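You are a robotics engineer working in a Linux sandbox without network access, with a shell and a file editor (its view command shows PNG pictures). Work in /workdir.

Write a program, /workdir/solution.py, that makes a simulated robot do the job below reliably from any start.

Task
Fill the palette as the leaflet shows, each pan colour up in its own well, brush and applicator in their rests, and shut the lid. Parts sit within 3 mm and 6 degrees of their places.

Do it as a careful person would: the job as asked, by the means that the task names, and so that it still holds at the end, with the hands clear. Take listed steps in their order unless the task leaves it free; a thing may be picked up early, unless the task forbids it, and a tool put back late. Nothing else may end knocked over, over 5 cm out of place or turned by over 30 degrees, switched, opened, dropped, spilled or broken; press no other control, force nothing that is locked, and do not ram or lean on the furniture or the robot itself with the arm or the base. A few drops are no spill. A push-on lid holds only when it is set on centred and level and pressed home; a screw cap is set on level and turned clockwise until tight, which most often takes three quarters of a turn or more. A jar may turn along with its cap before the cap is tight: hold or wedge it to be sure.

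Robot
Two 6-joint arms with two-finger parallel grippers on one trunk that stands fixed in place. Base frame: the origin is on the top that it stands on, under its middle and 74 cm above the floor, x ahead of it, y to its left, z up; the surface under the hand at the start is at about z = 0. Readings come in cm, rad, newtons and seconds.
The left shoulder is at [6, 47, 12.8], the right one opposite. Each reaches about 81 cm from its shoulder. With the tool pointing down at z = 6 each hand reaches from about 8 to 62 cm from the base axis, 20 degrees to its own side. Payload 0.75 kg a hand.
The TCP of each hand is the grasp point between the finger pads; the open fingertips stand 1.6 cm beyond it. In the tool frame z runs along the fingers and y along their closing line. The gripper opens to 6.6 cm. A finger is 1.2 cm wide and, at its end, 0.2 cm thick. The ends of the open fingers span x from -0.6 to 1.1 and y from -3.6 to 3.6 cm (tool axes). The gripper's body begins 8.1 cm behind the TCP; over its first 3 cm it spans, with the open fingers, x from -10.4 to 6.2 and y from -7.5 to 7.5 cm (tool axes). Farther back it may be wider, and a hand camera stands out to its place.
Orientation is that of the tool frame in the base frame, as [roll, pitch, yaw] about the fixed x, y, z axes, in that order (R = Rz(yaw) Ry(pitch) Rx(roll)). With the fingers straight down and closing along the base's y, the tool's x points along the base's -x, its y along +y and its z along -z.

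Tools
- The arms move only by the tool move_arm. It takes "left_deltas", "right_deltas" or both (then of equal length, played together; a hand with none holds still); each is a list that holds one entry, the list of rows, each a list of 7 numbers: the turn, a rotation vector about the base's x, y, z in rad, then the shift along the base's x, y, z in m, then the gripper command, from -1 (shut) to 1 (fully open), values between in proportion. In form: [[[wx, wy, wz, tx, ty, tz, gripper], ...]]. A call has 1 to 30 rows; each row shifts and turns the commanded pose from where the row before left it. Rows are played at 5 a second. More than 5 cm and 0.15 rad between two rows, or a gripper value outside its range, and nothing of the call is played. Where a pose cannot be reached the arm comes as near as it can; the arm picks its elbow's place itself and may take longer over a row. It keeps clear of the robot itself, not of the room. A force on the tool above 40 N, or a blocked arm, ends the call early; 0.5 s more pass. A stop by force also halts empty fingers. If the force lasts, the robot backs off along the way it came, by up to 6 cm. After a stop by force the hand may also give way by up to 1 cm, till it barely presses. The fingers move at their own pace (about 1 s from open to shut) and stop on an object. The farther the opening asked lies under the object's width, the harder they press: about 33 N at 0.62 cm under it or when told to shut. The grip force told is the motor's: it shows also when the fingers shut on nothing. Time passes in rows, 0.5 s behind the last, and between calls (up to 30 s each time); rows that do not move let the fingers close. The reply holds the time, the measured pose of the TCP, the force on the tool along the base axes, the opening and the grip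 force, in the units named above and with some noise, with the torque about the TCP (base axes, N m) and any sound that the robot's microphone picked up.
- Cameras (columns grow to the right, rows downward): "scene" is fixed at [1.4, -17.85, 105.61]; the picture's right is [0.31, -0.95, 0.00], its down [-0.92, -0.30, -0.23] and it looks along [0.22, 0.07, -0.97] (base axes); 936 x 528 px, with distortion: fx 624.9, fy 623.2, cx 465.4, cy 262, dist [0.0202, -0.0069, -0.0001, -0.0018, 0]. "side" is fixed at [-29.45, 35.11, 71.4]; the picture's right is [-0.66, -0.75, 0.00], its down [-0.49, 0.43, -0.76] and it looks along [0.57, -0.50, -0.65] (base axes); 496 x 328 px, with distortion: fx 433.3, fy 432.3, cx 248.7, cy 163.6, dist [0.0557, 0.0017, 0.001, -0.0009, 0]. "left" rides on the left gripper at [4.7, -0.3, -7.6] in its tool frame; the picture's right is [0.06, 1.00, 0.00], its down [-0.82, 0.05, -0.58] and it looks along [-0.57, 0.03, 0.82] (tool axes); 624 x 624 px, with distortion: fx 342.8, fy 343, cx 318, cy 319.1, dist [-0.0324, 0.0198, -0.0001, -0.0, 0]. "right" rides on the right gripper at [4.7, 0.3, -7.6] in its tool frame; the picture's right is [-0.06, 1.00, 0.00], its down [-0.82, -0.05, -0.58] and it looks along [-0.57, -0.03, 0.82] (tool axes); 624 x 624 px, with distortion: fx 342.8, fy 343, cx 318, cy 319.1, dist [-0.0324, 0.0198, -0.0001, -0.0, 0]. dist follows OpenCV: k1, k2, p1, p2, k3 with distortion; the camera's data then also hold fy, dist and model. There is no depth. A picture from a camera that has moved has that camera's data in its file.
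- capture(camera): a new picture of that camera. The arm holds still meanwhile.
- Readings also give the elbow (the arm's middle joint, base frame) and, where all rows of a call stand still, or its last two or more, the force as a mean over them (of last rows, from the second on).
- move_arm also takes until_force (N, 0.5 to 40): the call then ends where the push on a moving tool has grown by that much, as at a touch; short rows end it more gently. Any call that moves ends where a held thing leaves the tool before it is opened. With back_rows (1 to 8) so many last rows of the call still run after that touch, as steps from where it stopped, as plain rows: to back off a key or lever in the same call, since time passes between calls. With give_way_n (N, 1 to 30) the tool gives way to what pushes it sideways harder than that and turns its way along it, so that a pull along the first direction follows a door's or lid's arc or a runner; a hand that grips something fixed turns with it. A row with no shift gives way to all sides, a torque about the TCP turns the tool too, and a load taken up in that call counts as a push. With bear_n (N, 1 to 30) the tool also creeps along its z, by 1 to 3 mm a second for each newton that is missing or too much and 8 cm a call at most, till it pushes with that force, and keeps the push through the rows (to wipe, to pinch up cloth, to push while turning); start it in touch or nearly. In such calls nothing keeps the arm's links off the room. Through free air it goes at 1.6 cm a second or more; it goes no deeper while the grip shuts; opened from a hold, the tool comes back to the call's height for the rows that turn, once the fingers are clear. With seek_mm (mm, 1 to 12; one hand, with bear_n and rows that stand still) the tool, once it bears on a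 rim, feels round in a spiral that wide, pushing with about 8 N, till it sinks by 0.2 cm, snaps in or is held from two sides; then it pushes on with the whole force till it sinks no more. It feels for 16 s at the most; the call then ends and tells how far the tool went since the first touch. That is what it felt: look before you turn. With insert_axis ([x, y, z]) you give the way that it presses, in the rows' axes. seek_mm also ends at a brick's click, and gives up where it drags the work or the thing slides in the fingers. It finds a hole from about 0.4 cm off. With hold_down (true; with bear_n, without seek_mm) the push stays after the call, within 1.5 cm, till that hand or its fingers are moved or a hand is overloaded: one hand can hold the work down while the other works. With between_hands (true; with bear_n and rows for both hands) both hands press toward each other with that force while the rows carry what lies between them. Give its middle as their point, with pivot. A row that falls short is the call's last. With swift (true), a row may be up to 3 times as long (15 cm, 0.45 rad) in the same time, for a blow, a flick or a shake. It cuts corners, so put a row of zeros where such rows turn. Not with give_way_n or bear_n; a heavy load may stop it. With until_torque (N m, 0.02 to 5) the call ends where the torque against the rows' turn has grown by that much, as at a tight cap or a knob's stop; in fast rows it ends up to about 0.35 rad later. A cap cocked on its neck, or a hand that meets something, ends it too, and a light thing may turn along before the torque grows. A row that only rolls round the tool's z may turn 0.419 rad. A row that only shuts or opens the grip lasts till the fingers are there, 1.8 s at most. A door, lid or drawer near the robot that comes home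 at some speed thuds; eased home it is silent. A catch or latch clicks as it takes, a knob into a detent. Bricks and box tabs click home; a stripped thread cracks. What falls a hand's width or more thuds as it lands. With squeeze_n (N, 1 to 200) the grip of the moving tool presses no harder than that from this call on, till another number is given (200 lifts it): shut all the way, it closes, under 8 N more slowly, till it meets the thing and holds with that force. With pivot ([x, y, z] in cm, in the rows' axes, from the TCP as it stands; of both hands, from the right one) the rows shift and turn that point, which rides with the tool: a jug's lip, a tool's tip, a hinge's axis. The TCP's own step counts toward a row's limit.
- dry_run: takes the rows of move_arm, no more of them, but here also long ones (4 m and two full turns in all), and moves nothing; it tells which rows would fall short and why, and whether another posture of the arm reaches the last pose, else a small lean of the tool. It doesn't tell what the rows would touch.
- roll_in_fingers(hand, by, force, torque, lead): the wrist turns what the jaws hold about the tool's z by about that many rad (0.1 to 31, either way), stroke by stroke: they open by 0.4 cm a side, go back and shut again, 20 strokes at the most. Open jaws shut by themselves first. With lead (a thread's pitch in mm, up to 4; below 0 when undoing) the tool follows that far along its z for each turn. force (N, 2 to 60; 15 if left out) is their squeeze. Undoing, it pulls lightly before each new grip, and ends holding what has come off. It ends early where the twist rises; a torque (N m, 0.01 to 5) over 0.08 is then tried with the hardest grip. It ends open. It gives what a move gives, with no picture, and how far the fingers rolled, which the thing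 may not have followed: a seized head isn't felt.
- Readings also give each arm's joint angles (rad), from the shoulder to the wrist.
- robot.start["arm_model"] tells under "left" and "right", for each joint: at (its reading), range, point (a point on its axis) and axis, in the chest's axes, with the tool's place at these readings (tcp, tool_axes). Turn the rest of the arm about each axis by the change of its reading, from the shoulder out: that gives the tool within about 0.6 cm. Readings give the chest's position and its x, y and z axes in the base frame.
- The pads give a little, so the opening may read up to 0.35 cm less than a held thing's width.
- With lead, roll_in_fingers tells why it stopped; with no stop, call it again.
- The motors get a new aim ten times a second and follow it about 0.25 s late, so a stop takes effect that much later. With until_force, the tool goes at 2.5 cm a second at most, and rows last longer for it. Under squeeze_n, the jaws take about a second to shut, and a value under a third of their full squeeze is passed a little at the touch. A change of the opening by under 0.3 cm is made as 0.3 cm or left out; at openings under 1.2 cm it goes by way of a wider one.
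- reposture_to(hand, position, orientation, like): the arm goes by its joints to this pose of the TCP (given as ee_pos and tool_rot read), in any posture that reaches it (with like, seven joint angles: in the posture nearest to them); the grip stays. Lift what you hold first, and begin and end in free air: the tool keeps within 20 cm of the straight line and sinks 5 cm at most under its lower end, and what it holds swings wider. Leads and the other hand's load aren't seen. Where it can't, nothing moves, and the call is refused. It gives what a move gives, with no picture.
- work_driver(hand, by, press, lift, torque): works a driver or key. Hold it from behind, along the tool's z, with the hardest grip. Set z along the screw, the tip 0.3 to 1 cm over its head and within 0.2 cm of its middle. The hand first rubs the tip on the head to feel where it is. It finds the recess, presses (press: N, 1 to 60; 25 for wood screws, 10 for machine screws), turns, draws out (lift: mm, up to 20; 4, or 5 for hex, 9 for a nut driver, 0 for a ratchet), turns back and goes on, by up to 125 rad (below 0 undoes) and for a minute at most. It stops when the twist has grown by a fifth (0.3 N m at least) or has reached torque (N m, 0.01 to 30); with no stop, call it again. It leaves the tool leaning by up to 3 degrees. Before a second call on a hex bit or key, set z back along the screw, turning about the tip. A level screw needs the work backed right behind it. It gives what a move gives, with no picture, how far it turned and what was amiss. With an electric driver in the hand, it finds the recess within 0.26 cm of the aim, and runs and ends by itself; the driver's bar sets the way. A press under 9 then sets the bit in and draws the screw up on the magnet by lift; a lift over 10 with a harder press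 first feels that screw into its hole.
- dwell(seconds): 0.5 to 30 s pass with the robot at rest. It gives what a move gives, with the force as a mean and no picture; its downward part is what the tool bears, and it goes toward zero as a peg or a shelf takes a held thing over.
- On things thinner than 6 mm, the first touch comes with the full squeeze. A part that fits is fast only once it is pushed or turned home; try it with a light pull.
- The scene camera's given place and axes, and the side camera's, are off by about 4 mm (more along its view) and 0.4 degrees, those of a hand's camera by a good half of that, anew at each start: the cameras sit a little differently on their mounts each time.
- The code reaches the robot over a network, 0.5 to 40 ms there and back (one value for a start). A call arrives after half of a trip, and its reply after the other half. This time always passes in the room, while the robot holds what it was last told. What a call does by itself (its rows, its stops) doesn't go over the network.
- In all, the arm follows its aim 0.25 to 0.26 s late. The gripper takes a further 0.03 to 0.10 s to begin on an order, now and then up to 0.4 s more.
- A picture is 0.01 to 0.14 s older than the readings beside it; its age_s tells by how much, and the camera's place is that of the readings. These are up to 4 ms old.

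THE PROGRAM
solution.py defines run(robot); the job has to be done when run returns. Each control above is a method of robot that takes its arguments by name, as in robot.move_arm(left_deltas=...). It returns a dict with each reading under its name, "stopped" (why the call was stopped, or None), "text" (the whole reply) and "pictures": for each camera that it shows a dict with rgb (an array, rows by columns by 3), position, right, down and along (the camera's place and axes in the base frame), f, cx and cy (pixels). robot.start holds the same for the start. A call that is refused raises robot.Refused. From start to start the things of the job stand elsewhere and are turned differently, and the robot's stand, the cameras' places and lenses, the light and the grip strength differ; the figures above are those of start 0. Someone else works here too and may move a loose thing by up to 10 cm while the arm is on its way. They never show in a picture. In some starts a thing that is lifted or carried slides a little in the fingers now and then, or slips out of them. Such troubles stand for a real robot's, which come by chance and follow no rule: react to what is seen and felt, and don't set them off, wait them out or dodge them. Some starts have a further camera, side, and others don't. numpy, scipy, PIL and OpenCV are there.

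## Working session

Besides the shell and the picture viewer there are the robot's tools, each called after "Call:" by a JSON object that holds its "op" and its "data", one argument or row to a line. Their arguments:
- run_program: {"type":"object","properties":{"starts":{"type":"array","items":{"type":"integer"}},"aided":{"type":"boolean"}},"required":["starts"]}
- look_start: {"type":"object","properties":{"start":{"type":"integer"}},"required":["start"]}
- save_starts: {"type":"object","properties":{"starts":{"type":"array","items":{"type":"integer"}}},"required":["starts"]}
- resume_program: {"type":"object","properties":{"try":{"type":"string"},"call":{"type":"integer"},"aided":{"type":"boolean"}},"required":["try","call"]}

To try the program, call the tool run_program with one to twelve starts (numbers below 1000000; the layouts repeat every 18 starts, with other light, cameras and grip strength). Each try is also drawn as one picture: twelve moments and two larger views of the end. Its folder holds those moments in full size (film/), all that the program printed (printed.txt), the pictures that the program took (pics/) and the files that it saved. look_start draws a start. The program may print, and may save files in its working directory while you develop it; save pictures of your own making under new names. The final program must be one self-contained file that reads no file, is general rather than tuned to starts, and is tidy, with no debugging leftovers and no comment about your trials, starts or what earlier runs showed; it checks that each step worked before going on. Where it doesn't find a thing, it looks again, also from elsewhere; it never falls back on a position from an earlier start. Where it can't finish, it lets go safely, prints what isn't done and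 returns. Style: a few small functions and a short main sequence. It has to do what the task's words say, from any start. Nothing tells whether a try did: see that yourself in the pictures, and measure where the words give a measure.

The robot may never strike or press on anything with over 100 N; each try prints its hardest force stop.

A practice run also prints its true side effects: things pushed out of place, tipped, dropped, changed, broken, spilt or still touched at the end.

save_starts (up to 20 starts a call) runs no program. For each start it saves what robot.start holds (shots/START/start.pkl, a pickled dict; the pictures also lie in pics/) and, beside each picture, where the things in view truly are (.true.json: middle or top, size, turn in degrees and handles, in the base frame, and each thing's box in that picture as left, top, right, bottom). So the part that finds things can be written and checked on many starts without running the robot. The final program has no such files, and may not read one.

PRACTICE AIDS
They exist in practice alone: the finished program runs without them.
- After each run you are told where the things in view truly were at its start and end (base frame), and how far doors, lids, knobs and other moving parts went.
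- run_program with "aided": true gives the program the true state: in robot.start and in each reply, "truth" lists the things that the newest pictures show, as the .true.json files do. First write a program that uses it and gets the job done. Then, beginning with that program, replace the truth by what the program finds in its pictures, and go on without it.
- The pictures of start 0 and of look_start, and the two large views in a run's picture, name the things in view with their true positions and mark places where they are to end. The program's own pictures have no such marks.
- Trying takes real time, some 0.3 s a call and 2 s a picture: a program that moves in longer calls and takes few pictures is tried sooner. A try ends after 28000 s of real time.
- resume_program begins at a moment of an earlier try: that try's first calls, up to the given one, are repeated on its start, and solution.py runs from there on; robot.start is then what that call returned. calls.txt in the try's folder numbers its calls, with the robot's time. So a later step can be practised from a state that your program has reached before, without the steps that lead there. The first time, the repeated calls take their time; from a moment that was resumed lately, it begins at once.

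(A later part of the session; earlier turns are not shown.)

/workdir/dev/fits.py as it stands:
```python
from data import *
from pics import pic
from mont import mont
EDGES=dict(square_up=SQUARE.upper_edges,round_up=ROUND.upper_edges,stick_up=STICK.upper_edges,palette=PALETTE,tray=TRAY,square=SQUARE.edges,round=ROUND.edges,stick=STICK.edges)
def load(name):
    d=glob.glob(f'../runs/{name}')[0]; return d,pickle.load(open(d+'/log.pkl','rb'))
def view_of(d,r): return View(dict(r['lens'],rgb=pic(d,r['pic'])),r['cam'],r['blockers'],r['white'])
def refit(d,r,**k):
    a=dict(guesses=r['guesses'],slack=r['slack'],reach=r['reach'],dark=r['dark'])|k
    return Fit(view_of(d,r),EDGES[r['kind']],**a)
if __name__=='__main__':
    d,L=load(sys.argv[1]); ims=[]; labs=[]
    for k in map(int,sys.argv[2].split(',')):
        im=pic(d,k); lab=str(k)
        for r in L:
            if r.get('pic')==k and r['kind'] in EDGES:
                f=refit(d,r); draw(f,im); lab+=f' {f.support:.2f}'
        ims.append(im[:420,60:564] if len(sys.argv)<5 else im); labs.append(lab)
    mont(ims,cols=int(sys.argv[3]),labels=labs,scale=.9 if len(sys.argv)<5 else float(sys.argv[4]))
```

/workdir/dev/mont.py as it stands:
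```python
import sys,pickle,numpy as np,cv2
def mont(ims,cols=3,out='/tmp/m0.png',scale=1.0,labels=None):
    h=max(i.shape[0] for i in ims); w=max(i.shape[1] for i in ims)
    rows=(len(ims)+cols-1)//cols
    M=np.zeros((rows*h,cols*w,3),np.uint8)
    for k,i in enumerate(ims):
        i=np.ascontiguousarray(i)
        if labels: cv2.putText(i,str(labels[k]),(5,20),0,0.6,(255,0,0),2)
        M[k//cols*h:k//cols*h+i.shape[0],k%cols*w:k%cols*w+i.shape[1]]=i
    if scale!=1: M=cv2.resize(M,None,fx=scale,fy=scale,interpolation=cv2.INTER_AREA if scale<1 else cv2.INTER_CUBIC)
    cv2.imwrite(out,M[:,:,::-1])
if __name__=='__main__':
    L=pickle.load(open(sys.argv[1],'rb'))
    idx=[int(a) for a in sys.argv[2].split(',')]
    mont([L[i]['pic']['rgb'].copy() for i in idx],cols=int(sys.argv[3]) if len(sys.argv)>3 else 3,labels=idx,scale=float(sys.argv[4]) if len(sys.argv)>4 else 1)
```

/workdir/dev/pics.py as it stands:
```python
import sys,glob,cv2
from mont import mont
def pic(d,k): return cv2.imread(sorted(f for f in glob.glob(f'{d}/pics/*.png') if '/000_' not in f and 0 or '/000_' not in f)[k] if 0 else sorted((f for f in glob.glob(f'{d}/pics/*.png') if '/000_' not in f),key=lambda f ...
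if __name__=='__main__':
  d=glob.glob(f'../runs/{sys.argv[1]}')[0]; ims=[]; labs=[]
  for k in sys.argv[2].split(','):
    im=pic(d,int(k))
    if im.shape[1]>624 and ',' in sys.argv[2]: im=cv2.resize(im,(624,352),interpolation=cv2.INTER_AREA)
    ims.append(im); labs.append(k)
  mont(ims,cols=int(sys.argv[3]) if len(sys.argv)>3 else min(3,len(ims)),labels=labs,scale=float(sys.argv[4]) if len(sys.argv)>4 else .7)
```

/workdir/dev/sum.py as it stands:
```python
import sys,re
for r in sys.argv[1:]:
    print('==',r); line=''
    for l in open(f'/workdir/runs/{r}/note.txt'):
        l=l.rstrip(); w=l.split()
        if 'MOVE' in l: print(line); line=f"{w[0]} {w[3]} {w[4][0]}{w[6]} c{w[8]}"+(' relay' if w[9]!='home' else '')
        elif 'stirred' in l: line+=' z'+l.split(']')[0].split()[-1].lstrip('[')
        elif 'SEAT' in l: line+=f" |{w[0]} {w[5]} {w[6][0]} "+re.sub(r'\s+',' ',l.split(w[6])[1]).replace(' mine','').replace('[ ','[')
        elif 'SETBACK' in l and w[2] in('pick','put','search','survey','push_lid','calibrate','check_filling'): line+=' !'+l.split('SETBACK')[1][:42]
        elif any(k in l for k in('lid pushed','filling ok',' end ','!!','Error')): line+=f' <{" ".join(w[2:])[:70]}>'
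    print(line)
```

Call:
{"op": "run_program", "data": {
  "starts": [6,9,10,11,12,13],
  "aided": true
}}

```text
start 6: the program ran to its end; ended at 862 s after 467 calls; force stops 0; side effects: none; picture: runs/023_start6/film.png
truly, at the start (base frame, cm): cream colour palette middle [25.4, -10.9, 1.2], turned -2.0 degrees; square colour pan middle [28.7, -44.3, 1.1], turned 60.0 degrees; square colour pan middle [31.0, 8.3, 1.1], turned -90.0 degrees; square colour pan middle [40.2, -38.9, 1.1], turned -93.0 degrees; square colour pan middle [31.0, 20.7, 1.1], turned -90.0 degrees; square colour pan middle [40.0, 8.3, 1.1], turned -90.0 degrees; square colour pan middle [20.5, -28.7, 0.7], turned 71.0 degrees; square colour pan middle [39.0, -44.8, 1.1], turned 33.0 degrees; square colour pan middle [40.0, 20.7, 1.1], turned -90.0 degrees; square colour pan middle [31.0, 14.5, 1.1], turned -90.0 degrees; square colour pan middle [39.6, -51.3, 1.1], turned -93.0 degrees; round blusher pan middle [30.6, -50.8, 1.1], turned -93.0 degrees; round blusher pan middle [40.0, 14.5, 1.1], turned -90.0 degrees; lip brush middle [24.0, -44.3, 1.4], turned -93.0 degrees; sponge applicator middle [24.0, 14.5, 1.4], turned -90.0 degrees; palette lid middle [25.9, 1.4, 7.7], turned to 118.7 degrees (shut 0.0, open 120.0)
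truly, at the end (base frame, cm): cream colour palette middle [25.1, -10.8, 1.2], turned -2.0 degrees; square colour pan middle [13.2, -5.9, 1.7], turned -92.0 degrees; square colour pan middle [17.9, -6.1, 1.7], turned 88.0 degrees; square colour pan middle [22.4, -6.2, 1.7], turned 88.0 degrees; square colour pan middle [27.0, -6.3, 1.7], turned 178.0 degrees; square colour pan middle [31.6, -6.4, 1.7], turned -2.0 degrees; square colour pan middle [13.1, -10.7, 1.7], turned -2.0 degrees; square colour pan middle [17.7, -10.9, 1.7], turned 88.0 degrees; square colour pan middle [22.3, -11.0, 1.7], turned 88.0 degrees; square colour pan middle [26.8, -11.1, 1.7], turned -92.0 degrees; square colour pan middle [31.5, -11.3, 1.7], turned 88.0 degrees; round blusher pan middle [36.9, -6.6, 1.7], turned 134.0 degrees; round blusher pan middle [36.8, -11.8, 1.7], turned -17.0 degrees; lip brush middle [17.9, -15.5, 2.0], turned 178.0 degrees; sponge applicator middle [32.1, -15.9, 2.1], turned -2.0 degrees; folded pyjama top middle [32.5, 42.2, 3.1], turned -90.0 degrees
truly, parts that move: palette lid turns from 0 (shut) to 120 (open) degrees: 118.7 at the start, -0 to 120 on the way, -0 at the end
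the black does not sit in its place
the red is no longer in the hand
the left arm stopped: stopped in row 1 (left hand): the held thing left the tool; the commanded pose is now the measured one
the orange was no longer where it had been
the applicator was no longer where it had been

start 9: the program ran to its end; ended at 753 s after 428 calls; force stops 0; side effects: none; picture: runs/023_start9/film.png
truly, at the start (base frame, cm): cream colour palette middle [36.2, -15.4, 1.2], turned 91.0 degrees; square colour pan middle [29.9, -44.6, 1.1], turned -173.0 degrees; square colour pan middle [30.4, 8.6, 1.1], turned -90.0 degrees; square colour pan middle [42.5, -38.0, 1.1], turned -38.0 degrees; square colour pan middle [30.4, 21.0, 1.1], turned -90.0 degrees; square colour pan middle [39.4, 8.6, 1.1], turned -90.0 degrees; square colour pan middle [40.1, -44.9, 1.1], turned -91.0 degrees; square colour pan middle [28.8, -38.5, 1.1], turned -56.0 degrees; square colour pan middle [39.4, 21.0, 1.1], turned -90.0 degrees; square colour pan middle [30.4, 14.8, 1.1], turned -90.0 degrees; square colour pan middle [40.0, -51.1, 1.1], turned -91.0 degrees; round blusher pan middle [31.0, -51.0, 1.1], turned -91.0 degrees; round blusher pan middle [39.4, 14.8, 1.1], turned -90.0 degrees; lip brush middle [24.2, -44.8, 1.4], turned -91.0 degrees; sponge applicator middle [23.5, 14.8, 1.4], turned -90.0 degrees; left pan tray middle [32.9, 14.8, 0.9], turned -90.0 degrees
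truly, at the end (base frame, cm): cream colour palette middle [35.9, -15.3, 1.2], turned 91.0 degrees; square colour pan middle [31.7, -27.4, 1.7], turned -179.0 degrees; square colour pan middle [31.6, -22.8, 1.7], turned 1.0 degrees; square colour pan middle [31.5, -18.2, 1.7], turned 91.0 degrees; square colour pan middle [31.4, -13.6, 1.7], turned 1.0 degrees; square colour pan middle [31.3, -9.0, 1.7], turned 1.0 degrees; square colour pan middle [36.5, -27.3, 1.7], turned -89.0 degrees; square colour pan middle [36.4, -22.7, 1.7], turned 2.0 degrees; square colour pan middle [36.3, -18.1, 1.7], turned -89.0 degrees; square colour pan middle [36.2, -13.5, 1.7], turned 1.0 degrees; square colour pan middle [36.1, -8.9, 1.7], turned 1.0 degrees; round blusher pan middle [31.1, -3.7, 1.7], turned -135.0 degrees; round blusher pan middle [36.3, -3.6, 1.7], turned -79.0 degrees; lip brush middle [41.1, -22.1, 2.0], turned 91.0 degrees; sponge applicator middle [40.8, -8.2, 2.0], turned -89.0 degrees; folded pyjama top middle [32.5, 42.2, 3.1], turned -90.0 degrees
truly, parts that move: palette lid turns from 0 (shut) to 120 (open) degrees: 118.7 at the start, 0 to 120 on the way, -0 at the end
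the red does not sit in its place
the applicator does not sit in its place

start 10: the program ran to its end; ended at 772 s after 406 calls; force stops 0; side effects: none; picture: runs/023_start10/film.png
truly, at the start (base frame, cm): cream colour palette middle [31.7, -14.0, 1.2], turned -88.0 degrees; square colour pan middle [30.1, -36.6, 1.1], turned -165.0 degrees; square colour pan middle [30.1, 8.5, 1.1], turned -89.0 degrees; square colour pan middle [40.3, -42.5, 1.1], turned -132.0 degrees; square colour pan middle [29.8, 20.8, 1.1], turned -89.0 degrees; square colour pan middle [39.1, 8.6, 1.1], turned -89.0 degrees; square colour pan middle [20.6, -29.9, 0.7], turned 176.0 degrees; square colour pan middle [38.9, -36.9, 1.1], turned 48.0 degrees; square colour pan middle [38.8, 21.0, 1.1], turned -89.0 degrees; square colour pan middle [29.9, 14.7, 1.1], turned -89.0 degrees; square colour pan middle [40.0, -50.7, 1.1], turned -90.0 degrees; round blusher pan middle [31.0, -50.7, 1.1], turned -90.0 degrees; round blusher pan middle [38.9, 14.8, 1.1], turned -89.0 degrees; lip brush middle [24.1, -44.5, 1.4], turned -90.0 degrees; sponge applicator middle [23.0, 14.5, 1.4], turned -89.0 degrees; palette lid middle [43.9, -13.5, 7.7], turned to 118.4 degrees (shut 0.0, open 120.0)
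truly, at the end (base frame, cm): cream colour palette middle [31.1, -14.1, 1.2], turned -88.0 degrees; square colour pan middle [35.3, -1.9, 1.7], turned 92.0 degrees; square colour pan middle [35.4, -6.5, 1.7], turned -178.0 degrees; square colour pan middle [35.6, -11.1, 1.7], turned -88.0 degrees; square colour pan middle [35.7, -15.7, 1.7], turned -88.0 degrees; square colour pan middle [35.8, -20.3, 1.7], turned -88.0 degrees; square colour pan middle [30.5, -2.0, 1.7], turned -88.0 degrees; square colour pan middle [30.6, -6.7, 1.7], turned 2.0 degrees; square colour pan middle [30.7, -11.2, 1.7], turned 92.0 degrees; square colour pan middle [30.9, -15.9, 1.7], turned -178.0 degrees; square colour pan middle [31.0, -20.4, 1.7], turned 2.0 degrees; round blusher pan middle [36.0, -25.6, 1.7], turned 27.0 degrees; round blusher pan middle [30.7, -25.8, 1.7], turned -103.0 degrees; lip brush middle [25.9, -7.1, 2.0], turned -88.0 degrees; sponge applicator middle [26.3, -21.2, 2.0], turned 92.0 degrees; folded pyjama top middle [32.5, 42.2, 3.1], turned -90.0 degrees
truly, parts that move: palette lid turns from 0 (shut) to 120 (open) degrees: 118.4 at the start, -0 to 120 on the way, -0 at the end
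the views of the palette disagree

start 11: the program ran to its end; ended at 668 s after 357 calls; force stops 0; side effects: none; picture: runs/023_start11/film.png
truly, at the start (base frame, cm): cream colour palette middle [25.7, -7.0, 1.2], turned 168.0 degrees; square colour pan middle [34.0, -34.1, 1.1], turned -15.0 degrees; square colour pan middle [31.5, 14.3, 1.1], turned -88.0 degrees; square colour pan middle [41.9, -23.9, 0.7], turned 163.0 degrees; square colour pan middle [31.0, 26.7, 1.1], turned -88.0 degrees; square colour pan middle [40.4, 14.7, 1.1], turned -88.0 degrees; square colour pan middle [44.0, -33.0, 1.1], turned 133.0 degrees; square colour pan middle [28.4, -32.4, 1.1], turned 47.0 degrees; square colour pan middle [40.0, 27.1, 1.1], turned -88.0 degrees; square colour pan middle [31.2, 20.5, 1.1], turned -88.0 degrees; square colour pan middle [40.0, -45.7, 1.1], turned -90.0 degrees; round blusher pan middle [31.0, -45.7, 1.1], turned -90.0 degrees; round blusher pan middle [40.2, 20.9, 1.1], turned -88.0 degrees; lip brush middle [24.1, -39.5, 1.4], turned -90.0 degrees; sponge applicator middle [24.3, 20.2, 1.4], turned -88.0 degrees; palette lid middle [23.1, -19.0, 7.7], turned to 118.7 degrees (shut 0.0, open 120.0)
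truly, at the end (base frame, cm): cream colour palette middle [25.8, -6.8, 1.2], turned 168.0 degrees; square colour pan middle [36.6, -13.7, 1.7], turned 78.0 degrees; square colour pan middle [32.1, -12.8, 1.7], turned 78.0 degrees; square colour pan middle [27.6, -11.8, 1.7], turned -12.0 degrees; square colour pan middle [23.1, -10.8, 1.7], turned 78.0 degrees; square colour pan middle [18.6, -9.8, 1.7], turned 78.0 degrees; square colour pan middle [37.6, -9.0, 1.7], turned -102.0 degrees; square colour pan middle [33.1, -8.1, 1.7], turned -102.0 degrees; square colour pan middle [28.6, -7.1, 1.7], turned 168.0 degrees; square colour pan middle [24.1, -6.1, 1.7], turned 78.0 degrees; square colour pan middle [19.7, -5.1, 1.7], turned -102.0 degrees; round blusher pan middle [13.4, -8.8, 1.7], turned -115.0 degrees; round blusher pan middle [14.5, -3.7, 1.7], turned 107.0 degrees; lip brush middle [33.9, -3.4, 2.0], turned 168.0 degrees; sponge applicator middle [20.2, -0.5, 2.0], turned -12.0 degrees; folded pyjama top middle [32.5, 47.2, 3.1], turned -90.0 degrees
truly, parts that move: palette lid turns from 0 (shut) to 120 (open) degrees: 118.7 at the start, 1 to 120 on the way, 1 at the end
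the cream was no longer where it had been

start 12: the program ran to its end; ended at 897 s after 449 calls; force stops 0; side effects: none; picture: runs/023_start12/film.png
truly, at the start (base frame, cm): cream colour palette middle [35.1, -14.6, 1.2], turned -86.0 degrees; square colour pan middle [19.9, -28.3, 0.7], turned 0.0 degrees; square colour pan middle [29.9, 9.5, 1.1], turned -98.0 degrees; square colour pan middle [40.0, -38.3, 1.1], turned -90.0 degrees; square colour pan middle [31.7, 21.8, 1.1], turned -98.0 degrees; square colour pan middle [38.8, 8.2, 1.1], turned -98.0 degrees; square colour pan middle [36.4, -44.9, 1.1], turned -79.0 degrees; square colour pan middle [28.3, -37.4, 1.1], turned 98.0 degrees; square colour pan middle [40.6, 20.5, 1.1], turned -98.0 degrees; square colour pan middle [30.8, 15.7, 1.1], turned -98.0 degrees; square colour pan middle [40.0, -50.7, 1.1], turned -90.0 degrees; round blusher pan middle [31.0, -50.7, 1.1], turned -90.0 degrees; round blusher pan middle [39.7, 14.4, 1.1], turned -98.0 degrees; lip brush middle [24.1, -44.5, 1.4], turned -90.0 degrees; sponge applicator middle [24.0, 16.7, 1.4], turned -98.0 degrees; left pan tray middle [33.3, 15.3, 0.9], turned -98.0 degrees
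truly, at the end (base frame, cm): cream colour palette middle [34.4, -14.0, 1.2], turned -89.0 degrees; square colour pan middle [19.9, -28.3, 0.7], turned 0.0 degrees; square colour pan middle [38.7, -6.5, 1.7], turned -178.0 degrees; square colour pan middle [38.8, -11.2, 1.7], turned 2.0 degrees; square colour pan middle [39.0, -15.8, 1.7], turned 2.0 degrees; square colour pan middle [39.1, -20.4, 1.7], turned -88.0 degrees; square colour pan middle [33.8, -2.1, 1.7], turned -89.0 degrees; square colour pan middle [33.9, -6.7, 1.7], turned 92.0 degrees; square colour pan middle [34.0, -11.3, 1.7], turned 91.0 degrees; square colour pan middle [34.2, -15.9, 1.7], turned -179.0 degrees; square colour pan middle [34.3, -20.5, 1.7], turned 2.0 degrees; round blusher pan middle [39.3, -25.6, 1.7], turned 10.0 degrees; round blusher pan middle [33.9, -25.8, 1.7], turned -100.0 degrees; lip brush middle [29.2, -7.1, 2.0], turned -89.0 degrees; sponge applicator middle [29.5, -21.2, 2.0], turned -89.0 degrees; folded pyjama top middle [32.5, 42.2, 3.1], turned -90.0 degrees
truly, parts that move: palette lid turns from 0 (shut) to 120 (open) degrees: 118.4 at the start, 118.4 to 120 on the way, 120 at the end
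the fingers missed the pink
the grey does not sit in its place
no way was found to take the cream to its place
no way was found to take the cream to its place
no way was found to take the cream to its place
no way was found to take the cream to its place
no way was found to take the cream to its place
no way was found to take the cream to its place
no way was found to take the cream to its place
no way was found to take the cream to its place
no way was found to take the cream to its place
no way was found to take the cream to its place
no way was found to take the cream to its place
no way was found to take the cream to its place
no way was found to take the cream to its place
no way was found to take the cream to its place
no way was found to take the cream to its place
no way was found to take the cream to its place
no way was found to take the cream to its place
no way was found to take the cream to its place
no way was found to take the cream to its place
no way was found to take the cream to its place
no way was found to take the cream to its place
no way was found to take the cream to its place
no way was found to take the cream to its place
Not done: placing the cream, shutting the lid

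start 13: the program ran to its end; ended at 908 s after 490 calls; force stops 1, the hardest at 40 N; side effects: none; picture: runs/023_start13/film.png
truly, at the start (base frame, cm): cream colour palette middle [28.8, -8.4, 1.2], turned 166.0 degrees; square colour pan middle [36.6, -29.8, 0.7], turned -11.0 degrees; square colour pan middle [31.0, 8.3, 1.1], turned -90.0 degrees; square colour pan middle [31.3, -30.8, 0.7], turned -68.0 degrees; square colour pan middle [31.0, 20.7, 1.1], turned -90.0 degrees; square colour pan middle [40.0, 8.3, 1.1], turned -90.0 degrees; square colour pan middle [36.4, -40.2, 1.1], turned 113.0 degrees; square colour pan middle [29.6, -44.4, 1.1], turned 92.0 degrees; square colour pan middle [40.0, 20.7, 1.1], turned -90.0 degrees; square colour pan middle [31.0, 14.5, 1.1], turned -90.0 degrees; square colour pan middle [40.0, -51.0, 1.1], turned -90.0 degrees; round blusher pan middle [31.0, -51.0, 1.1], turned -90.0 degrees; round blusher pan middle [40.0, 14.5, 1.1], turned -90.0 degrees; lip brush middle [24.0, -44.8, 1.4], turned -90.0 degrees; sponge applicator middle [24.1, 14.5, 1.4], turned -90.0 degrees; right pan tray middle [33.4, -44.8, 0.9], turned -90.0 degrees
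truly, at the end (base frame, cm): cream colour palette middle [29.5, -16.2, 1.2], turned 163.0 degrees; square colour pan middle [39.8, -24.0, 1.7], turned 164.0 degrees; square colour pan middle [35.3, -22.7, 1.7], turned 73.0 degrees; square colour pan middle [31.0, -21.4, 1.7], turned 73.0 degrees; square colour pan middle [26.5, -20.1, 1.7], turned -17.0 degrees; square colour pan middle [22.1, -18.8, 1.7], turned 73.0 degrees; square colour pan middle [41.1, -19.4, 1.7], turned -107.0 degrees; square colour pan middle [36.7, -18.1, 1.7], turned -17.0 degrees; square colour pan middle [32.3, -16.8, 1.7], turned 163.0 degrees; square colour pan middle [27.9, -15.5, 1.7], turned 163.0 degrees; square colour pan middle [23.5, -14.2, 1.7], turned -106.0 degrees; round blusher pan middle [17.0, -17.3, 1.7], turned -12.0 degrees; round blusher pan middle [18.5, -12.3, 1.7], turned -170.0 degrees; lip brush middle [37.8, -13.5, 2.0], turned 163.0 degrees; sponge applicator middle [24.3, -9.5, 2.0], turned 163.0 degrees; folded pyjama top middle [32.5, 42.2, 3.1], turned -90.0 degrees
truly, parts that move: palette lid turns from 0 (shut) to 120 (open) degrees: 118.7 at the start, 0.7 to 120 on the way, 0.7 at the end
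the pink was no longer where it had been
the palette was not where it was expected
the teal does not sit in its place
the grey does not sit in its place
the right arm stopped: stopped in row 8 (right hand): the force on the tool passed its limit at 40 N (the readings are from after the stop); the commanded pose is now the measured one
```

```bash
cd /workdir; python dev/sum.py 023_start6 023_start9 023_start10 023_start11 023_start12 023_start13 | sed -E 's/\[[^]]*\] true/true/' | cut -c1-170 | grep -v cinf
```

```text
== 023_start6

p12 cream r-20 c3.9 z0.15 z0.09 |p18 1.00/36 T  true [0.04 -0.04 -0. ] tilt 0 yaw 0
p18 gold l-30 c11.4 relay
p21 gold l0 c2.6 z-0. |p26 1.00/29 T  true [0.04 0.02 -0. ] tilt 0 yaw 0
p26 brown r-10 c2.6 z0.14 |p31 1.00/29 T  true [-0.06 -0.03 -0. ] tilt 0 yaw 0
p31 green l0 c3.5 z-0.06 |p36 0.97/28 T  true [0.12 -0.1 -0. ] tilt 0 yaw 0
p36 blue l-30 c13.6 relay
p39 blue r20 c6.7 z0. |p44 1.00/37 T  true [0.12 -0.02 -0. ] tilt 0 yaw 0
p44 black r0 c1.8 z-0.17 |p49 0.69/24 F  true [0. -0.1 -0. ] tilt 0 yaw 1 ! the black does not sit in its place
p50 black r0 c2.4 z-0.14 |p55 0.86/34 T  true [0. -0.1 -0. ] tilt 0 yaw 1
p55 purple r0 c2.2 z0.2 |p60 0.97/28 T  true [0. -0.11 -0. ] tilt 0 yaw 0
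p60 red l10 c3.2 ! the red is no longer in the hand <!! move_arm stopped in row 1 (left hand): the held thing left the tool> ! the left arm stopped: stopped in row 1 (l
p66 red r0 c2.6 z-0.09 |p71 1.00/29 T  true [0. -0.03 -0. ] tilt 0 yaw 0
p71 teal l20 c6.0 z0.1 |p76 1.00/36 T  true [0. -0.05 -0. ] tilt 0 yaw -1
p76 grey r0 c2.0 z0.1 |p81 0.93/36 T  true [0.01 -0.17 -0. ] tilt 0 yaw 0
p81 pink r-10 c2.1 z0.14 |p86 0.90/38 T  true [-0.05 -0.07 -0. ] tilt 0 yaw -44
p86 orange l20 c4.8 ! the orange was no longer where it had bee
p89 orange l20 c4.7 z0.22 |p94 0.97/47 T  true [0.03 -0.02 -0. ] tilt 0 yaw -15
p94 brush r0 c2.2 z-0.23 |p99 0.82/89 T  true [0.02 -0.05 -0.05] tilt 9 yaw 0
p99 applicator l-10 c11.5 relay
p102 applicator r20 c6.1 ! the applicator was no longer where it had
p106 applicator r20 c5.8 z-0.16 |p111 0.66/69 T  true [0.22 0.05 0.05] tilt 3 yaw 0 <filling ok> <!! move_arm None thud> <lid pushed 0 3.209140563555109> <end real 1216s>
== 023_start9

p9 cream r-10 c1.9 z0.16 z0.15 |p15 0.97/28 T  true [-0.02 -0.02 -0. ] tilt 0 yaw 0
p15 gold r-10 c2.9 z0.31 |p20 0.93/27 T  true [-0.02 0. -0. ] tilt 0 yaw -1
p20 brown r-10 c2.6 z-0.11 |p25 1.00/29 T  true [0.08 -0.08 -0. ] tilt 0 yaw 0
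p25 green l-10 c8.0 relay
p28 green r-10 c3.2 z0.16 |p33 1.00/29 T  true [0.08 -0.06 -0. ] tilt 0 yaw 0
p33 blue r-20 c3.7 z0.04 |p38 1.00/36 T  true [0.08 -0.04 -0. ] tilt 0 yaw 0
p38 black r0 c1.5 z0.15 |p43 0.86/25 T  true [-0.01 0.03 -0. ] tilt 0 yaw 0
p43 purple r-10 c2.6 z0.16 |p48 1.00/29 T  true [-0.01 -0.05 -0. ] tilt 0 yaw 0
p48 red l0 c7.3 relay
p51 red r0 c2.8 z0.28 |p56 0.90/26 F  true [0. -0.38 0.3 ] tilt 13 yaw 0 ! the red does not sit in its place
p57 red r0 c2.6 z-0.12 |p62 1.00/29 T  true [-0.1 -0.03 -0. ] tilt 0 yaw -1
p62 teal l-30 c5.2 z0.24 |p67 1.00/36 T  true [0.1 -0.01 -0. ] tilt 0 yaw 0
p67 grey r0 c2.0 z0.07 |p72 1.00/38 T  true [-0. -0.09 -0. ] tilt 0 yaw 0
p72 pink r-10 c2.3 z0.12 |p77 1.00/40 T  true [0.08 -0.08 -0. ] tilt 0 yaw 44
p77 orange l10 c2.2 z0.02 |p82 1.00/48 T  true [-0.01 -0.03 -0. ] tilt 0 yaw 10
p82 brush r0 c2.2 z-0.02 |p87 0.67/76 T  true [0.16 -0.18 -0.05] tilt 9 yaw 0
p87 applicator r20 c3.8 z-0.1 |p92 0.86/83 F  true [-0.04 -0.12 -0.05] tilt 9 yaw 1 ! the applicator does not sit in its place
p93 applicator r0 c1.8 z-0.09 |p98 0.79/86 T  true [0.06 -0.12 -0.05] tilt 9 yaw 0 <filling ok> <lid pushed 0 3.1416111906940793> <end real 1105s>
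== 023_start10
 ! the views of the palette disagree
p20 cream r-10 c2.5 z-0. |p25 1.00/29 T  true [0.03 0.1 -0. ] tilt 0 yaw 0
p25 gold r-10 c2.5 z0.14 |p30 1.00/29 T  true [-0.05 -0.17 -0. ] tilt 0 yaw 0
p30 brown r-10 c2.4 z0.03 |p35 0.86/25 T  true [-0.07 0.03 -0. ] tilt 0 yaw 0
p35 green l0 c5.9 relay
p38 green r-10 c2.1 z0.07 |p43 1.00/29 T  true [0.04 -0.02 -0. ] tilt 0 yaw 0
p43 blue r-20 c6.5 z0.3 |p48 1.00/36 T  true [0.04 -0.06 -0. ] tilt 0 yaw -1
p48 black r-10 c1.8 z0.04 |p53 0.76/22 T  true [-0.13 0.05 -0. ] tilt 0 yaw -1
p53 purple r-10 c5.3 z0.27 |p58 1.00/29 T  true [0.08 0. -0. ] tilt 0 yaw 0
p58 red l-20 c3.9 z0.15 |p63 1.00/36 T  true [-0.12 -0.13 -0. ] tilt 0 yaw 0
p63 teal r-20 c3.6 z0.15 |p68 1.00/36 T  true [-0.01 -0.07 -0. ] tilt 0 yaw 0
p68 grey r0 c2.1 z0.04 |p73 1.00/29 T  true [-0. -0. -0.] tilt 0 yaw 0
p73 pink r-10 c2.3 z0.06 |p78 1.00/42 T  true [-0.04 -0.18 -0. ] tilt 0 yaw 25
p78 orange l0 c5.0 relay
p81 orange r0 c1.7 z-0.08 |p86 0.97/37 T  true [-0.01 -0.04 0.3 ] tilt 11 yaw -14
p86 brush r0 c2.6 z-0.05 |p91 0.76/84 T  true [-0.13 -0.05 -0.05] tilt 9 yaw 0
p91 applicator r-20 c2.8 z0.04 |p96 0.81/88 T  true [-0.02 -0.14 -0.05] tilt 9 yaw 0 <filling ok> <!! move_arm None thud> <lid pushed 0 3.4563626990283582> <end real 1161
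== 023_start11

p10 cream r-10 c2.0 ! the cream was no longer where it had been
p14 cream r-10 c2.0 z0.19 |p19 1.00/29 T  true [-0.02 0.07 -0. ] tilt 0 yaw 0
p19 gold l-30 c4.8 z0.15 |p24 1.00/36 T  true [-0.11 0.01 -0. ] tilt 0 yaw 0
p24 green l-10 c2.3 z0.04 |p29 1.00/29 T  true [-0.01 0.04 -0. ] tilt 0 yaw 0
p29 blue l-10 c2.4 z0.27 |p34 1.00/29 T  true [-0. -0. -0.] tilt 0 yaw 0
p34 black r0 c2.6 z0.25 |p39 0.69/29 T  true [0. -0.08 -0. ] tilt 0 yaw 0
p39 purple r-20 c4.3 z0.1 |p44 1.00/36 T  true [0.01 -0.12 -0. ] tilt 0 yaw 1
p44 red l-10 c2.2 z-0.07 |p49 1.00/29 T  true [-0. -0.07 -0. ] tilt 0 yaw 0
p49 teal l0 c2.0 z-0.09 |p54 1.00/38 T  true [-0.01 -0.01 -0. ] tilt 0 yaw 0
p54 grey r0 c2.1 z0.04 |p59 1.00/38 T  true [-0. -0.06 -0. ] tilt 0 yaw 0
p59 pink r-10 c3.3 z0.03 |p64 0.93/39 T  true [-0.03 0.05 -0. ] tilt 0 yaw -13
p64 orange l-10 c2.3 z0.07 |p69 1.00/44 T  true [-0. -0.11 -0. ] tilt 0 yaw 29
p69 brush r0 c3.3 z0. |p74 0.74/82 T  true [-0.17 -0.11 -0.05] tilt 27 yaw 0
p74 applicator l0 c1.6 z-0.09 |p79 0.82/88 T  true [-0.16 -0.1 -0.05] tilt 9 yaw 0 <lid pushed 97 13.02632895859855>
p79 brown r-20 c6.8 z0.3 |p84 0.86/31 T  true [-0. -0.01 -0. ] tilt 0 yaw 0 <filling ok> <lid pushed 0 3.229626521168886> <end real 1029s>
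== 023_start12

p12 pink r-10 c1.8 ! the fingers missed the pink
p17 gold r-10 c2.4 z-0.09 |p22 0.97/28 T  true [-0. -0. -0.] tilt 0 yaw 0
p22 brown r-10 c2.6 z-0.08 |p27 0.86/25 T  true [0.01 0.08 -0. ] tilt 0 yaw 0
p27 green l0 c5.9 relay
p30 green r-10 c2.0 z0.12 |p35 0.76/22 T  true [-0.06 -0.01 -0. ] tilt 0 yaw 1
p35 blue l0 c5.9 relay
p38 blue r-10 c2.0 z0.02 |p43 0.97/28 T  true [0.05 0.04 -0. ] tilt 0 yaw 0
p43 black r0 c1.5 z0.02 |p48 0.69/29 T  true [-0.03 -0.05 -0. ] tilt 0 yaw -1
p48 purple r0 c2.6 z0.03 |p53 1.00/38 T  true [-0.02 0.01 -0. ] tilt 0 yaw 0
p53 red l-20 c4.0 z0.12 |p58 1.00/36 T  true [-0.02 -0.03 -0. ] tilt 0 yaw 0
p58 teal r-30 c5.8 z-0.07 |p63 1.00/36 T  true [-0.01 -0.07 -0. ] tilt 0 yaw 0
p63 grey r0 c2.1 z0.1 |p68 0.97/28 F  true [-0.01 -0.11 -0. ] tilt 0 yaw 0 ! the grey does not sit in its place
p69 grey r0 c2.4 z-0.07 |p74 0.97/37 T  true [-0.01 -0.11 -0. ] tilt 0 yaw -1
p74 pink r-10 c2.4 z0.22 z0.25 z0.26 |p81 0.68/27 T  true [-0.03 0.12 0.3 ] tilt 11 yaw 8
p81 orange l0 c4.9 relay
p84 orange r0 c1.6 z-0.03 |p89 1.00/38 T  true [-0.01 -0.13 -0. ] tilt 0 yaw -11
p89 brush r0 c2.4 z-0.03 |p94 0.82/89 T  true [0.06 -0.18 -0.05] tilt 9 yaw 0
p94 applicator r30 c5.2 z-0.12 |p99 0.82/81 T  true [0.16 -0.12 -0.05] tilt 9 yaw 0
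== 023_start13

p11 pink r-10 c2.1 ! the pink was no longer where it had been
p15 cream r-30 c11.7 relay
p18 cream r-20 c3.4 ! the palette was not where it was expected
p22 cream r-20 c1.5 z0.05 |p25 1.00/36 T  true [-0.02 0.03 -0. ] tilt 0 yaw 0
p25 gold r-20 c3.1 z0.39 |p30 1.00/36 T  true [0.06 0.02 -0. ] tilt 0 yaw 0
p30 green l0 c5.4 relay
p33 green r-10 c1.6 z-0.08 |p38 1.00/29 T  true [-0.06 -0.08 -0. ] tilt 0 yaw 0
p38 blue r-30 c4.8 z0.39 |p43 1.00/36 T  true [-0. 0.01 -0. ] tilt 0 yaw 0
p43 black r-20 c5.0 z0.17 |p48 0.97/35 T  true [0.02 -0.09 -0. ] tilt 0 yaw 0
p48 purple r0 c2.4 z-0.06 |p53 0.90/31 T  true [0.01 -0.13 -0. ] tilt 0 yaw 1
p53 red l0 c5.2 relay
p56 red r0 c1.5 z0.13 |p61 0.93/27 T  true [-0.03 -0.07 -0. ] tilt 0 yaw 1
p61 teal l-30 c4.7 z0.31 z0.33 z0.58 |p68 1.00/36 F  true [-0.03 0.21 0.3 ] tilt 13 yaw 0 ! the teal does not sit in its place
p69 teal r0 c2.6 z-0.15 |p74 1.00/29 T  true [-0.04 -0.11 -0. ] tilt 0 yaw 0
p74 grey r0 c2.1 z0.12 |p79 0.97/28 F  true [-0.05 -0.14 -0. ] tilt 0 yaw 0 ! the grey does not sit in its place
p80 grey r0 c2.4 z-0.11 |p85 0.97/35 T  true [-0.08 -0.05 -0. ] tilt 0 yaw 1
p85 pink r-10 c2.4 z0.17 |p90 1.00/46 T  true [0.08 -0.05 -0. ] tilt 0 yaw 4
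p90 orange l-10 c2.0 z0.02 |p95 1.00/44 T  true [-0.01 -0.04 -0. ] tilt 0 yaw 27
p95 brush r0 c2.3 z-0.08 |p100 0.81/88 T  true [-0.1 -0.11 -0.05] tilt 9 yaw 0
p100 applicator l-10 c2.1 z-0.03 |p105 0.80/86 T  true [0.01 -0.08 -0.05] tilt 9 yaw 0 <!! move_arm stopped in row 8 (right hand): the force on the tool passe> ! the righ
p106 brown r-40 c17.7 relay
p109 brown r-20 c5.1 z-0.03 |p114 0.61/22 T  true [-0.15 0. -0. ] tilt 0 yaw 0 <filling ok> <lid pushed 0 3.1826999990931046> <end real 1374s>
```

```bash
cd /workdir; head -42 runs/023_start12/note.txt | cut -c1-200; grep -n "MOVE cream" runs/023_start12/note.txt | head -5; echo; grep -A14 "p105 .*SEAT" runs/023_start13/note.txt | cut -c1-220; echo; head -24 runs/023_start10/note.txt | cut -c1-150
```

```text
p0     8s survey palette [ 35.8 -15. ] -88 lid 119
p1    17s    palette sup 0.98/1131 [ 0.2  -0.89  1.27 -0.39 -1.68  1.03]
p2    22s    palette sup 0.98/1163 [-0.03 -1.19  0.54 -0.6  -1.17  0.59]
p3    29s    palette sup 0.97/1121 [ 0.38 -0.93  1.11 -0.35 -1.79  0.94]
p4    38s    palette sup 0.97/1073 [-1.34 -1.23  0.1  -0.16  1.76  1.19]
p5    42s    palette sup 0.96/1055 [-0.83 -1.19  0.13 -1.89  1.57  0.7 ]
p6    49s    palette sup 0.93/1103 [-1.36 -1.64  0.21 -1.63  2.21  1.15]
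p6    49s calibrated [array([-0.34,  0.35, -0.05,  1.6 ,  0.62, -1.1 ]), array([ 0.76,  0.38,  0.04, -2.24, -0.24, -0.13])] [ 35.14 -14.64] -86.1 [35.1, -14.6, 1.2]
p7    55s leaflet (array([ 60.7 , -13.91,  15.71]), np.float64(59.0))
p8    60s found ['brown', 'purple', 'pink', 'brush']
p9    66s found ['brown', 'black', 'purple', 'grey', 'pink', 'brush']
p10    72s found ['gold', 'brown', 'green', 'blue', 'black', 'purple', 'red', 'teal', 'grey', 'pink', 'orange', 'brush', 'applicator']
p11    81s found ['gold', 'brown', 'green', 'blue', 'black', 'purple', 'red', 'teal', 'grey', 'pink', 'orange', 'brush', 'applicator']
p12    90s found ['cream', 'gold', 'brown', 'green', 'blue', 'black', 'purple', 'red', 'teal', 'grey', 'pink', 'orange', 'brush', 'applicator']
p12    90s MOVE pink right tilt -10 cost 1.8 home 0.2s
p13   101s    sight sup 0.68/32 [  0.24 -31.08   1.58]
p14   103s    sight sup 0.64/36 [  1.02 -31.02   1.39]
p14   105s       reach err [ 0.06 -0.11 -0.  ] F [1.8, 0.4, 2.6]
p14   106s       crept [-0.   -0.03  0.  ] F [0.5, 0.7, 2.6] shortfall [-0.96 -0.47  4.02 -0.11 -2.84  0.13]
p14   112s    pick SETBACK the fingers missed the pink
p15   120s survey palette [ 35.14 -14.64] -86 lid 119
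p16   128s found ['cream', 'gold', 'brown', 'green', 'blue', 'black', 'purple', 'red', 'teal', 'grey', 'orange', 'brush', 'applicator']
p17   133s found ['cream', 'gold', 'brown', 'green', 'blue', 'black', 'purple', 'red', 'teal', 'grey', 'pink', 'orange', 'brush', 'applicator']
p17   133s MOVE gold right tilt -10 cost 2.4 home 0.0s
p18   138s    sight sup 1.00/44 [-0.21  0.01  0.02]
p19   140s    sight sup 0.84/37 [-0.2  -0.    0.05]
p19   142s       reach err [0.15 0.01 0.23] F [2.8, 6.1, 1.2]
p19   144s       crept [ 0.01 -0.08 -0.15] F [2.4, 7.0, 1.1] shortfall [-0.44 -1.79  7.59  1.37 -5.66  1.36]
p20   156s    load sup 1.00/44 [0.52 0.   1.78] pitch -10.0 gap 2.92
p20   156s    palette sup 0.98/413 [-0.12 -0.04  0.03 -0.76  0.43  0.21] mine [-0.2  -1.07  6.92] true [-0.17 -0.99  7.  ] tilt 1 yaw -1
p21   159s    load sup 1.00/44 [ 0.51 -0.    1.8 ] pitch -9.7 gap 2.92
p21   159s    palette sup 0.94/247 [ 0.03 -0.03 -0.04  0.06  0.02  0.12] mine [-0.1 -0.2  1.4] true [-0.12 -0.2   1.5 ] tilt 2 yaw 0
p21   166s       circled [-0.03 -0.    0.07] F [-4.3, -6.1, -0.3]
p21   167s       stirred [-0.04  0.02 -0.09] F [1.0, 2.5, 7.2]
p22   171s    palette sup 0.82/239 [ 0.05 -0.1   0.02  0.06 -0.    0.12]
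p22   171s    SEAT gold sup 0.97/28 True mine [-0.04  0.05  0.  ] true [-0. -0. -0.] tilt 0 yaw 0
p22   172s MOVE brown right tilt -10 cost 2.6 home 0.0s
p23   176s    sight sup 1.00/44 [ 0.04 -0.08 -0.16]
p24   178s    sight sup 0.91/40 [ 0.03 -0.01 -0.32]
p24   181s       reach err [-0.11  0.01 -0.17] F [0.0, 0.1, 1.5]
p24   181s       crept [ 0.02 -0.1   0.08] F [0.2, -0.2, 2.0] shortfall [-0.42 -3.43  7.8  -1.95 -4.06  0.69]
p25   189s    load sup 0.95/42 [ 0.23 -0.01  1.75] pitch -9.9 gap 2.92
237:p99   783s MOVE cream left tilt -40 cost inf home 0.0s
239:p100   788s MOVE cream left tilt -40 cost inf home 0.0s
241:p101   788s MOVE cream left tilt -40 cost inf home 0.0s
243:p102   788s MOVE cream left tilt -40 cost inf home 0.0s
245:p103   788s MOVE cream left tilt -40 cost inf home 0.0s

p105   798s    SEAT applicator sup 0.80/86 True mine [-0.05  0.03 -0.03] true [ 0.01 -0.08 -0.05] tilt 9 yaw 0
p105   815s    !! move_arm stopped in row 8 (right hand): the force on the tool passed its limit at 40 N (the readings are from after the stop); the commanded pose is now the measured one None
p105   815s    push_lid SETBACK the right arm stopped: stopped in row 8 (right hand): the force on the tool passed its limit at 40 N (the readings are from after the stop); the commanded pose is now the measured one
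p106   820s survey palette [ 29.75 -15.97] 164 lid 103
p106   820s MOVE brown right tilt -40 cost 17.7 [  8. -18.] 1.9s
p107   830s    sight sup 1.00/44 [ 0.52  0.36 -0.12]
p108   832s    sight sup 0.77/34 [ 0.55  0.41 -0.13]
p108   834s       reach err [-0.08 -0.27 -0.18] F [0.2, -1.2, 1.9]
p108   835s       crept [-0.1   0.04 -0.08] F [0.8, -0.7, 2.7] shortfall [-5.59  0.14  0.79  1.28  1.37 -5.14]
p109   848s    load sup 0.89/39 [ 0.21 -0.01  1.88] pitch -40.3 gap 2.92
p109   851s       reach err [ 0.15 -0.17 -0.01] F [0.3, -1.1, 5.8]
p109   856s MOVE brown right tilt -20 cost 5.1 home 0.0s
p110   858s    sight sup 1.00/36 [0.27 0.28 0.06]
p111   860s    sight sup 1.00/36 [0.32 0.26 0.01]
p111   863s       reach err [-0.02 -0.13 -0.14] F [-0.7, 0.4, 2.6]

p0     8s survey palette [ 32.4 -15.2] -88 lid 119
p1    17s    palette sup 0.98/1100 [-2.14  0.38 -0.53  2.71  2.5  -0.9 ]
p2    22s    palette sup 0.97/1136 [-0.95  0.19  0.91  3.59  0.93 -1.  ]
p3    29s    palette sup 0.98/1111 [-1.93  0.26 -0.28  2.81  2.11 -0.71]
p4    38s    palette sup 0.67/663 [ 1.5  -3.34  0.05 -4.26  4.61  0.3 ]
p5    42s    palette sup 0.97/1047 [-2.17 -2.65  0.2  -4.92  4.21 -0.79]
p6    49s    palette sup 0.97/1126 [-2.61 -3.47  0.62 -5.49  4.3   0.16]
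p6    49s    calibrate SETBACK the views of the palette disagree
p7    56s survey palette [ 32.4 -15.2] -88 lid 119
p8    65s    palette sup 0.98/1096 [-1.98  0.19 -0.74  2.42  2.47 -0.91]
p9    70s    palette sup 0.97/1136 [-0.9   0.31  0.66  3.51  1.03 -0.74]
p10    77s    palette sup 0.98/1128 [-1.62  0.25 -0.46  2.77  1.87 -0.57]
p11    86s    palette sup 0.97/1009 [-2.65 -3.51  0.84 -4.    4.47  0.33]
p12    90s    palette sup 0.98/1037 [-2.26 -3.02  0.65 -5.1   4.29 -0.68]
p13    97s    palette sup 0.97/1110 [-2.49 -3.14  1.03 -5.44  4.23  0.2 ]
p13    97s calibrated [array([ 1.03,  0.45, -0.09, -3.93, -0.65,  1.02]), array([ 1.81,  0.44,  0.47, -6.26, -0.73,  1.96])] [ 31.7  -14.79] -88.0 [31
p14   104s leaflet (array([ 59.12, -15.9 ,  15.72]), np.float64(60.0))
p15   108s found ['brown', 'purple', 'grey', 'brush']
p16   117s found ['gold', 'brown', 'green', 'blue', 'purple', 'red', 'grey', 'orange', 'brush', 'applicator']
p17   126s found ['gold', 'brown', 'green', 'blue', 'purple', 'red', 'grey', 'pink', 'orange', 'brush', 'applicator']
p18   131s found ['cream', 'gold', 'brown', 'green', 'blue', 'purple', 'red', 'grey', 'pink', 'orange', 'brush', 'applicator']
p19   134s found ['cream', 'gold', 'brown', 'green', 'blue', 'black', 'purple', 'red', 'grey', 'pink', 'orange', 'brush', 'applicator']
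p20   143s found ['cream', 'gold', 'brown', 'green', 'blue', 'black', 'purple', 'red', 'teal', 'grey', 'pink', 'orange', 'brush', 'applicator']
p20   143s MOVE cream right tilt -10 cost 2.5 home 0.0s
```

View /workdir/runs/023_start12/film.png

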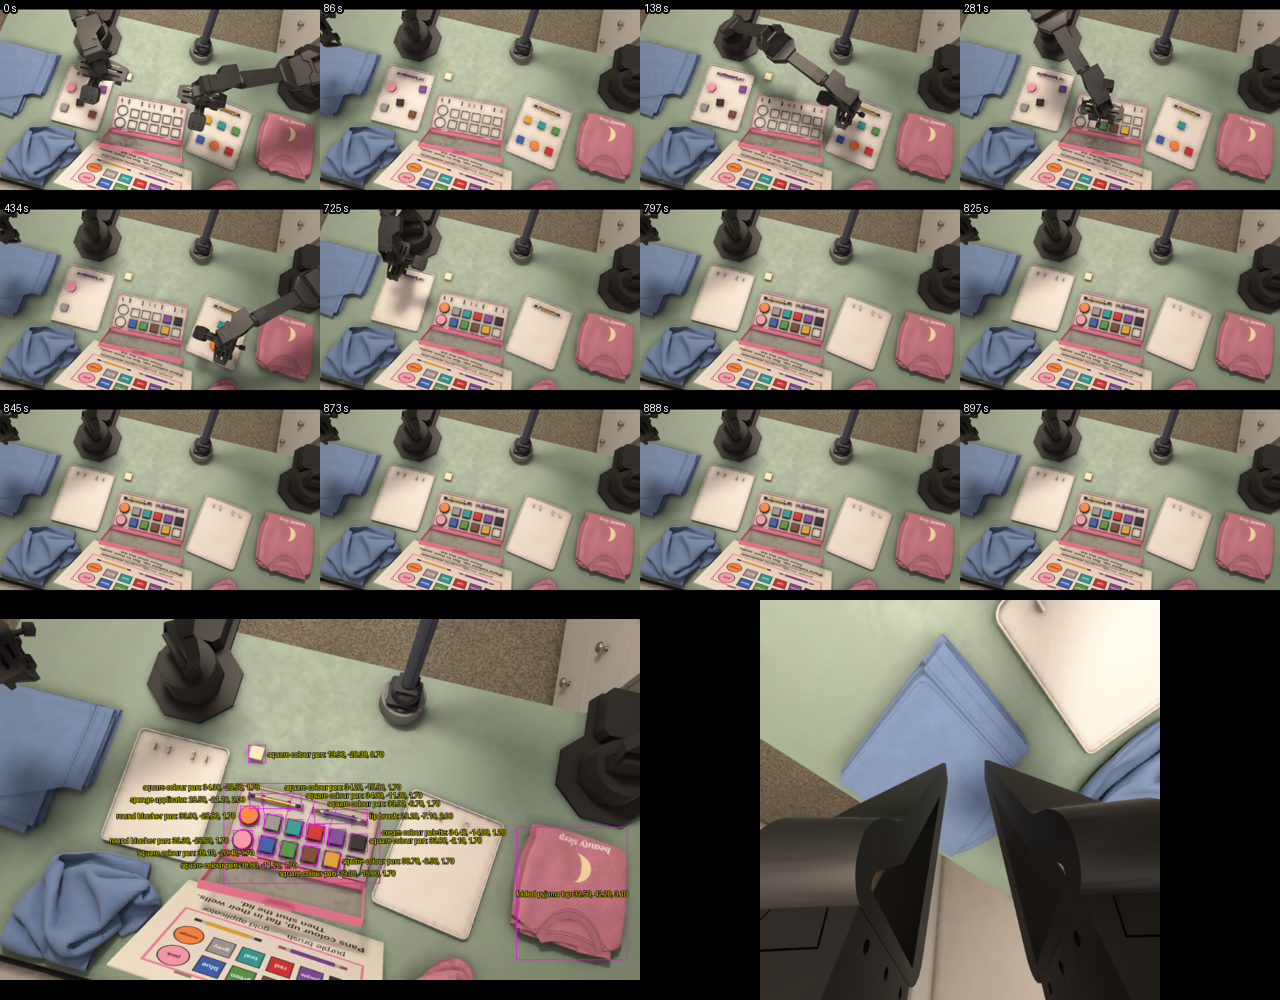

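```bash
cd /workdir; cat > dev/t19.py <<'E'
from fits import *
for a in sys.argv[1:]:
    run,lo,hi=a.split(':'); d,L=load(run)
    for r in L:
        if r['kind'] in('square','round','square_up','round_up') and int(lo)<=r['pic']<=int(hi) and r['support']>.7:
            T=[t for t in r['truth'] or [] if 'pan' in t['name'] and 'tray' not in t['name']]
            e=min([norm(np.array(t['centre'])-r['pose'][:3,3]) for t in T]+[99])
            if e>1.2: print(run,r['pic'],r['kind'],'%.2f'%r['support'],r['count'],r['pose'][:3,3],(inv(r['palette'])@r['pose'])[:3,3])
E
dev/pd t19.py 023_start12:8:17 023_start13:8:15 023_start6:8:12 023_start9:8:9 023_start10:15:20 023_start11:8:14; dev/pd fits.py 023_start12 8,12,13 3 .8
```

```text
023_start12 8 square 0.70 40 [ 46.08 -27.73   0.7 ] [13.81 10.01  0.7 ]
023_start12 8 square_up 0.90 31 [ 38.48 -26.13   2.4 ] [11.69  2.54  2.4 ]
023_start12 8 square 0.70 40 [ 46.08 -27.74   0.69] [13.82 10.01  0.69]
023_start12 8 square_up 0.95 26 [ 37.88 -16.62   2.08] [2.16 2.6  2.08]
023_start12 8 round_up 0.91 34 [ 39.8  -16.27   2.4 ] [1.95 4.54 2.4 ]
023_start12 11 square 0.70 31 [49.28 -4.29  0.76] [-9.35 14.81  0.76]
023_start12 11 square 0.77 47 [38.63 -1.15  0.66] [-13.22   4.4    0.66]
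023_start12 12 square 0.89 25 [ 46.51 -21.47   0.74] [ 7.6  10.87  0.74]
023_start13 8 square_up 1.00 16 [ 36.78 -10.92   2.34] [-8.25  1.19  2.34]
023_start13 9 round_up 0.79 29 [ 29.46 -13.97   2.31] [-1.76  5.75  2.31]
023_start13 10 square_up 0.83 19 [29.89 -1.98  2.12] [ 0.42 -6.05  2.12]
023_start6 9 square_up 0.80 30 [36.39 -9.7   2.37] [11.17  1.04  2.37]
023_start6 9 square_up 1.00 29 [31.49 -9.38  2.2 ] [6.26 1.3  2.2 ]
023_start10 15 square_up 0.90 18 [ 31.29 -18.45   1.97] [ 3.64 -0.54  1.97]
023_start10 16 square_up 1.00 28 [35.98 -9.96  2.84] [-4.67  4.44  2.84]
023_start10 16 square_up 0.95 28 [ 31.55 -13.68   2.29] [-1.11 -0.12  2.29]
023_start10 16 square_up 0.90 27 [31.61 -9.51  2.2 ] [-5.27  0.09  2.2 ]
023_start10 16 round_up 0.78 33 [26.59  0.71  2.26] [-15.67  -4.58   2.26]
023_start10 18 square_up 0.95 28 [31.64 -4.88  2.22] [-9.9   0.28  2.22]
023_start10 18 square_up 1.00 29 [36.23 -4.86  2.28] [-9.76  4.87  2.28]
023_start10 18 square_up 0.95 28 [36.39 -9.16  2.29] [-5.46  4.87  2.29]
```

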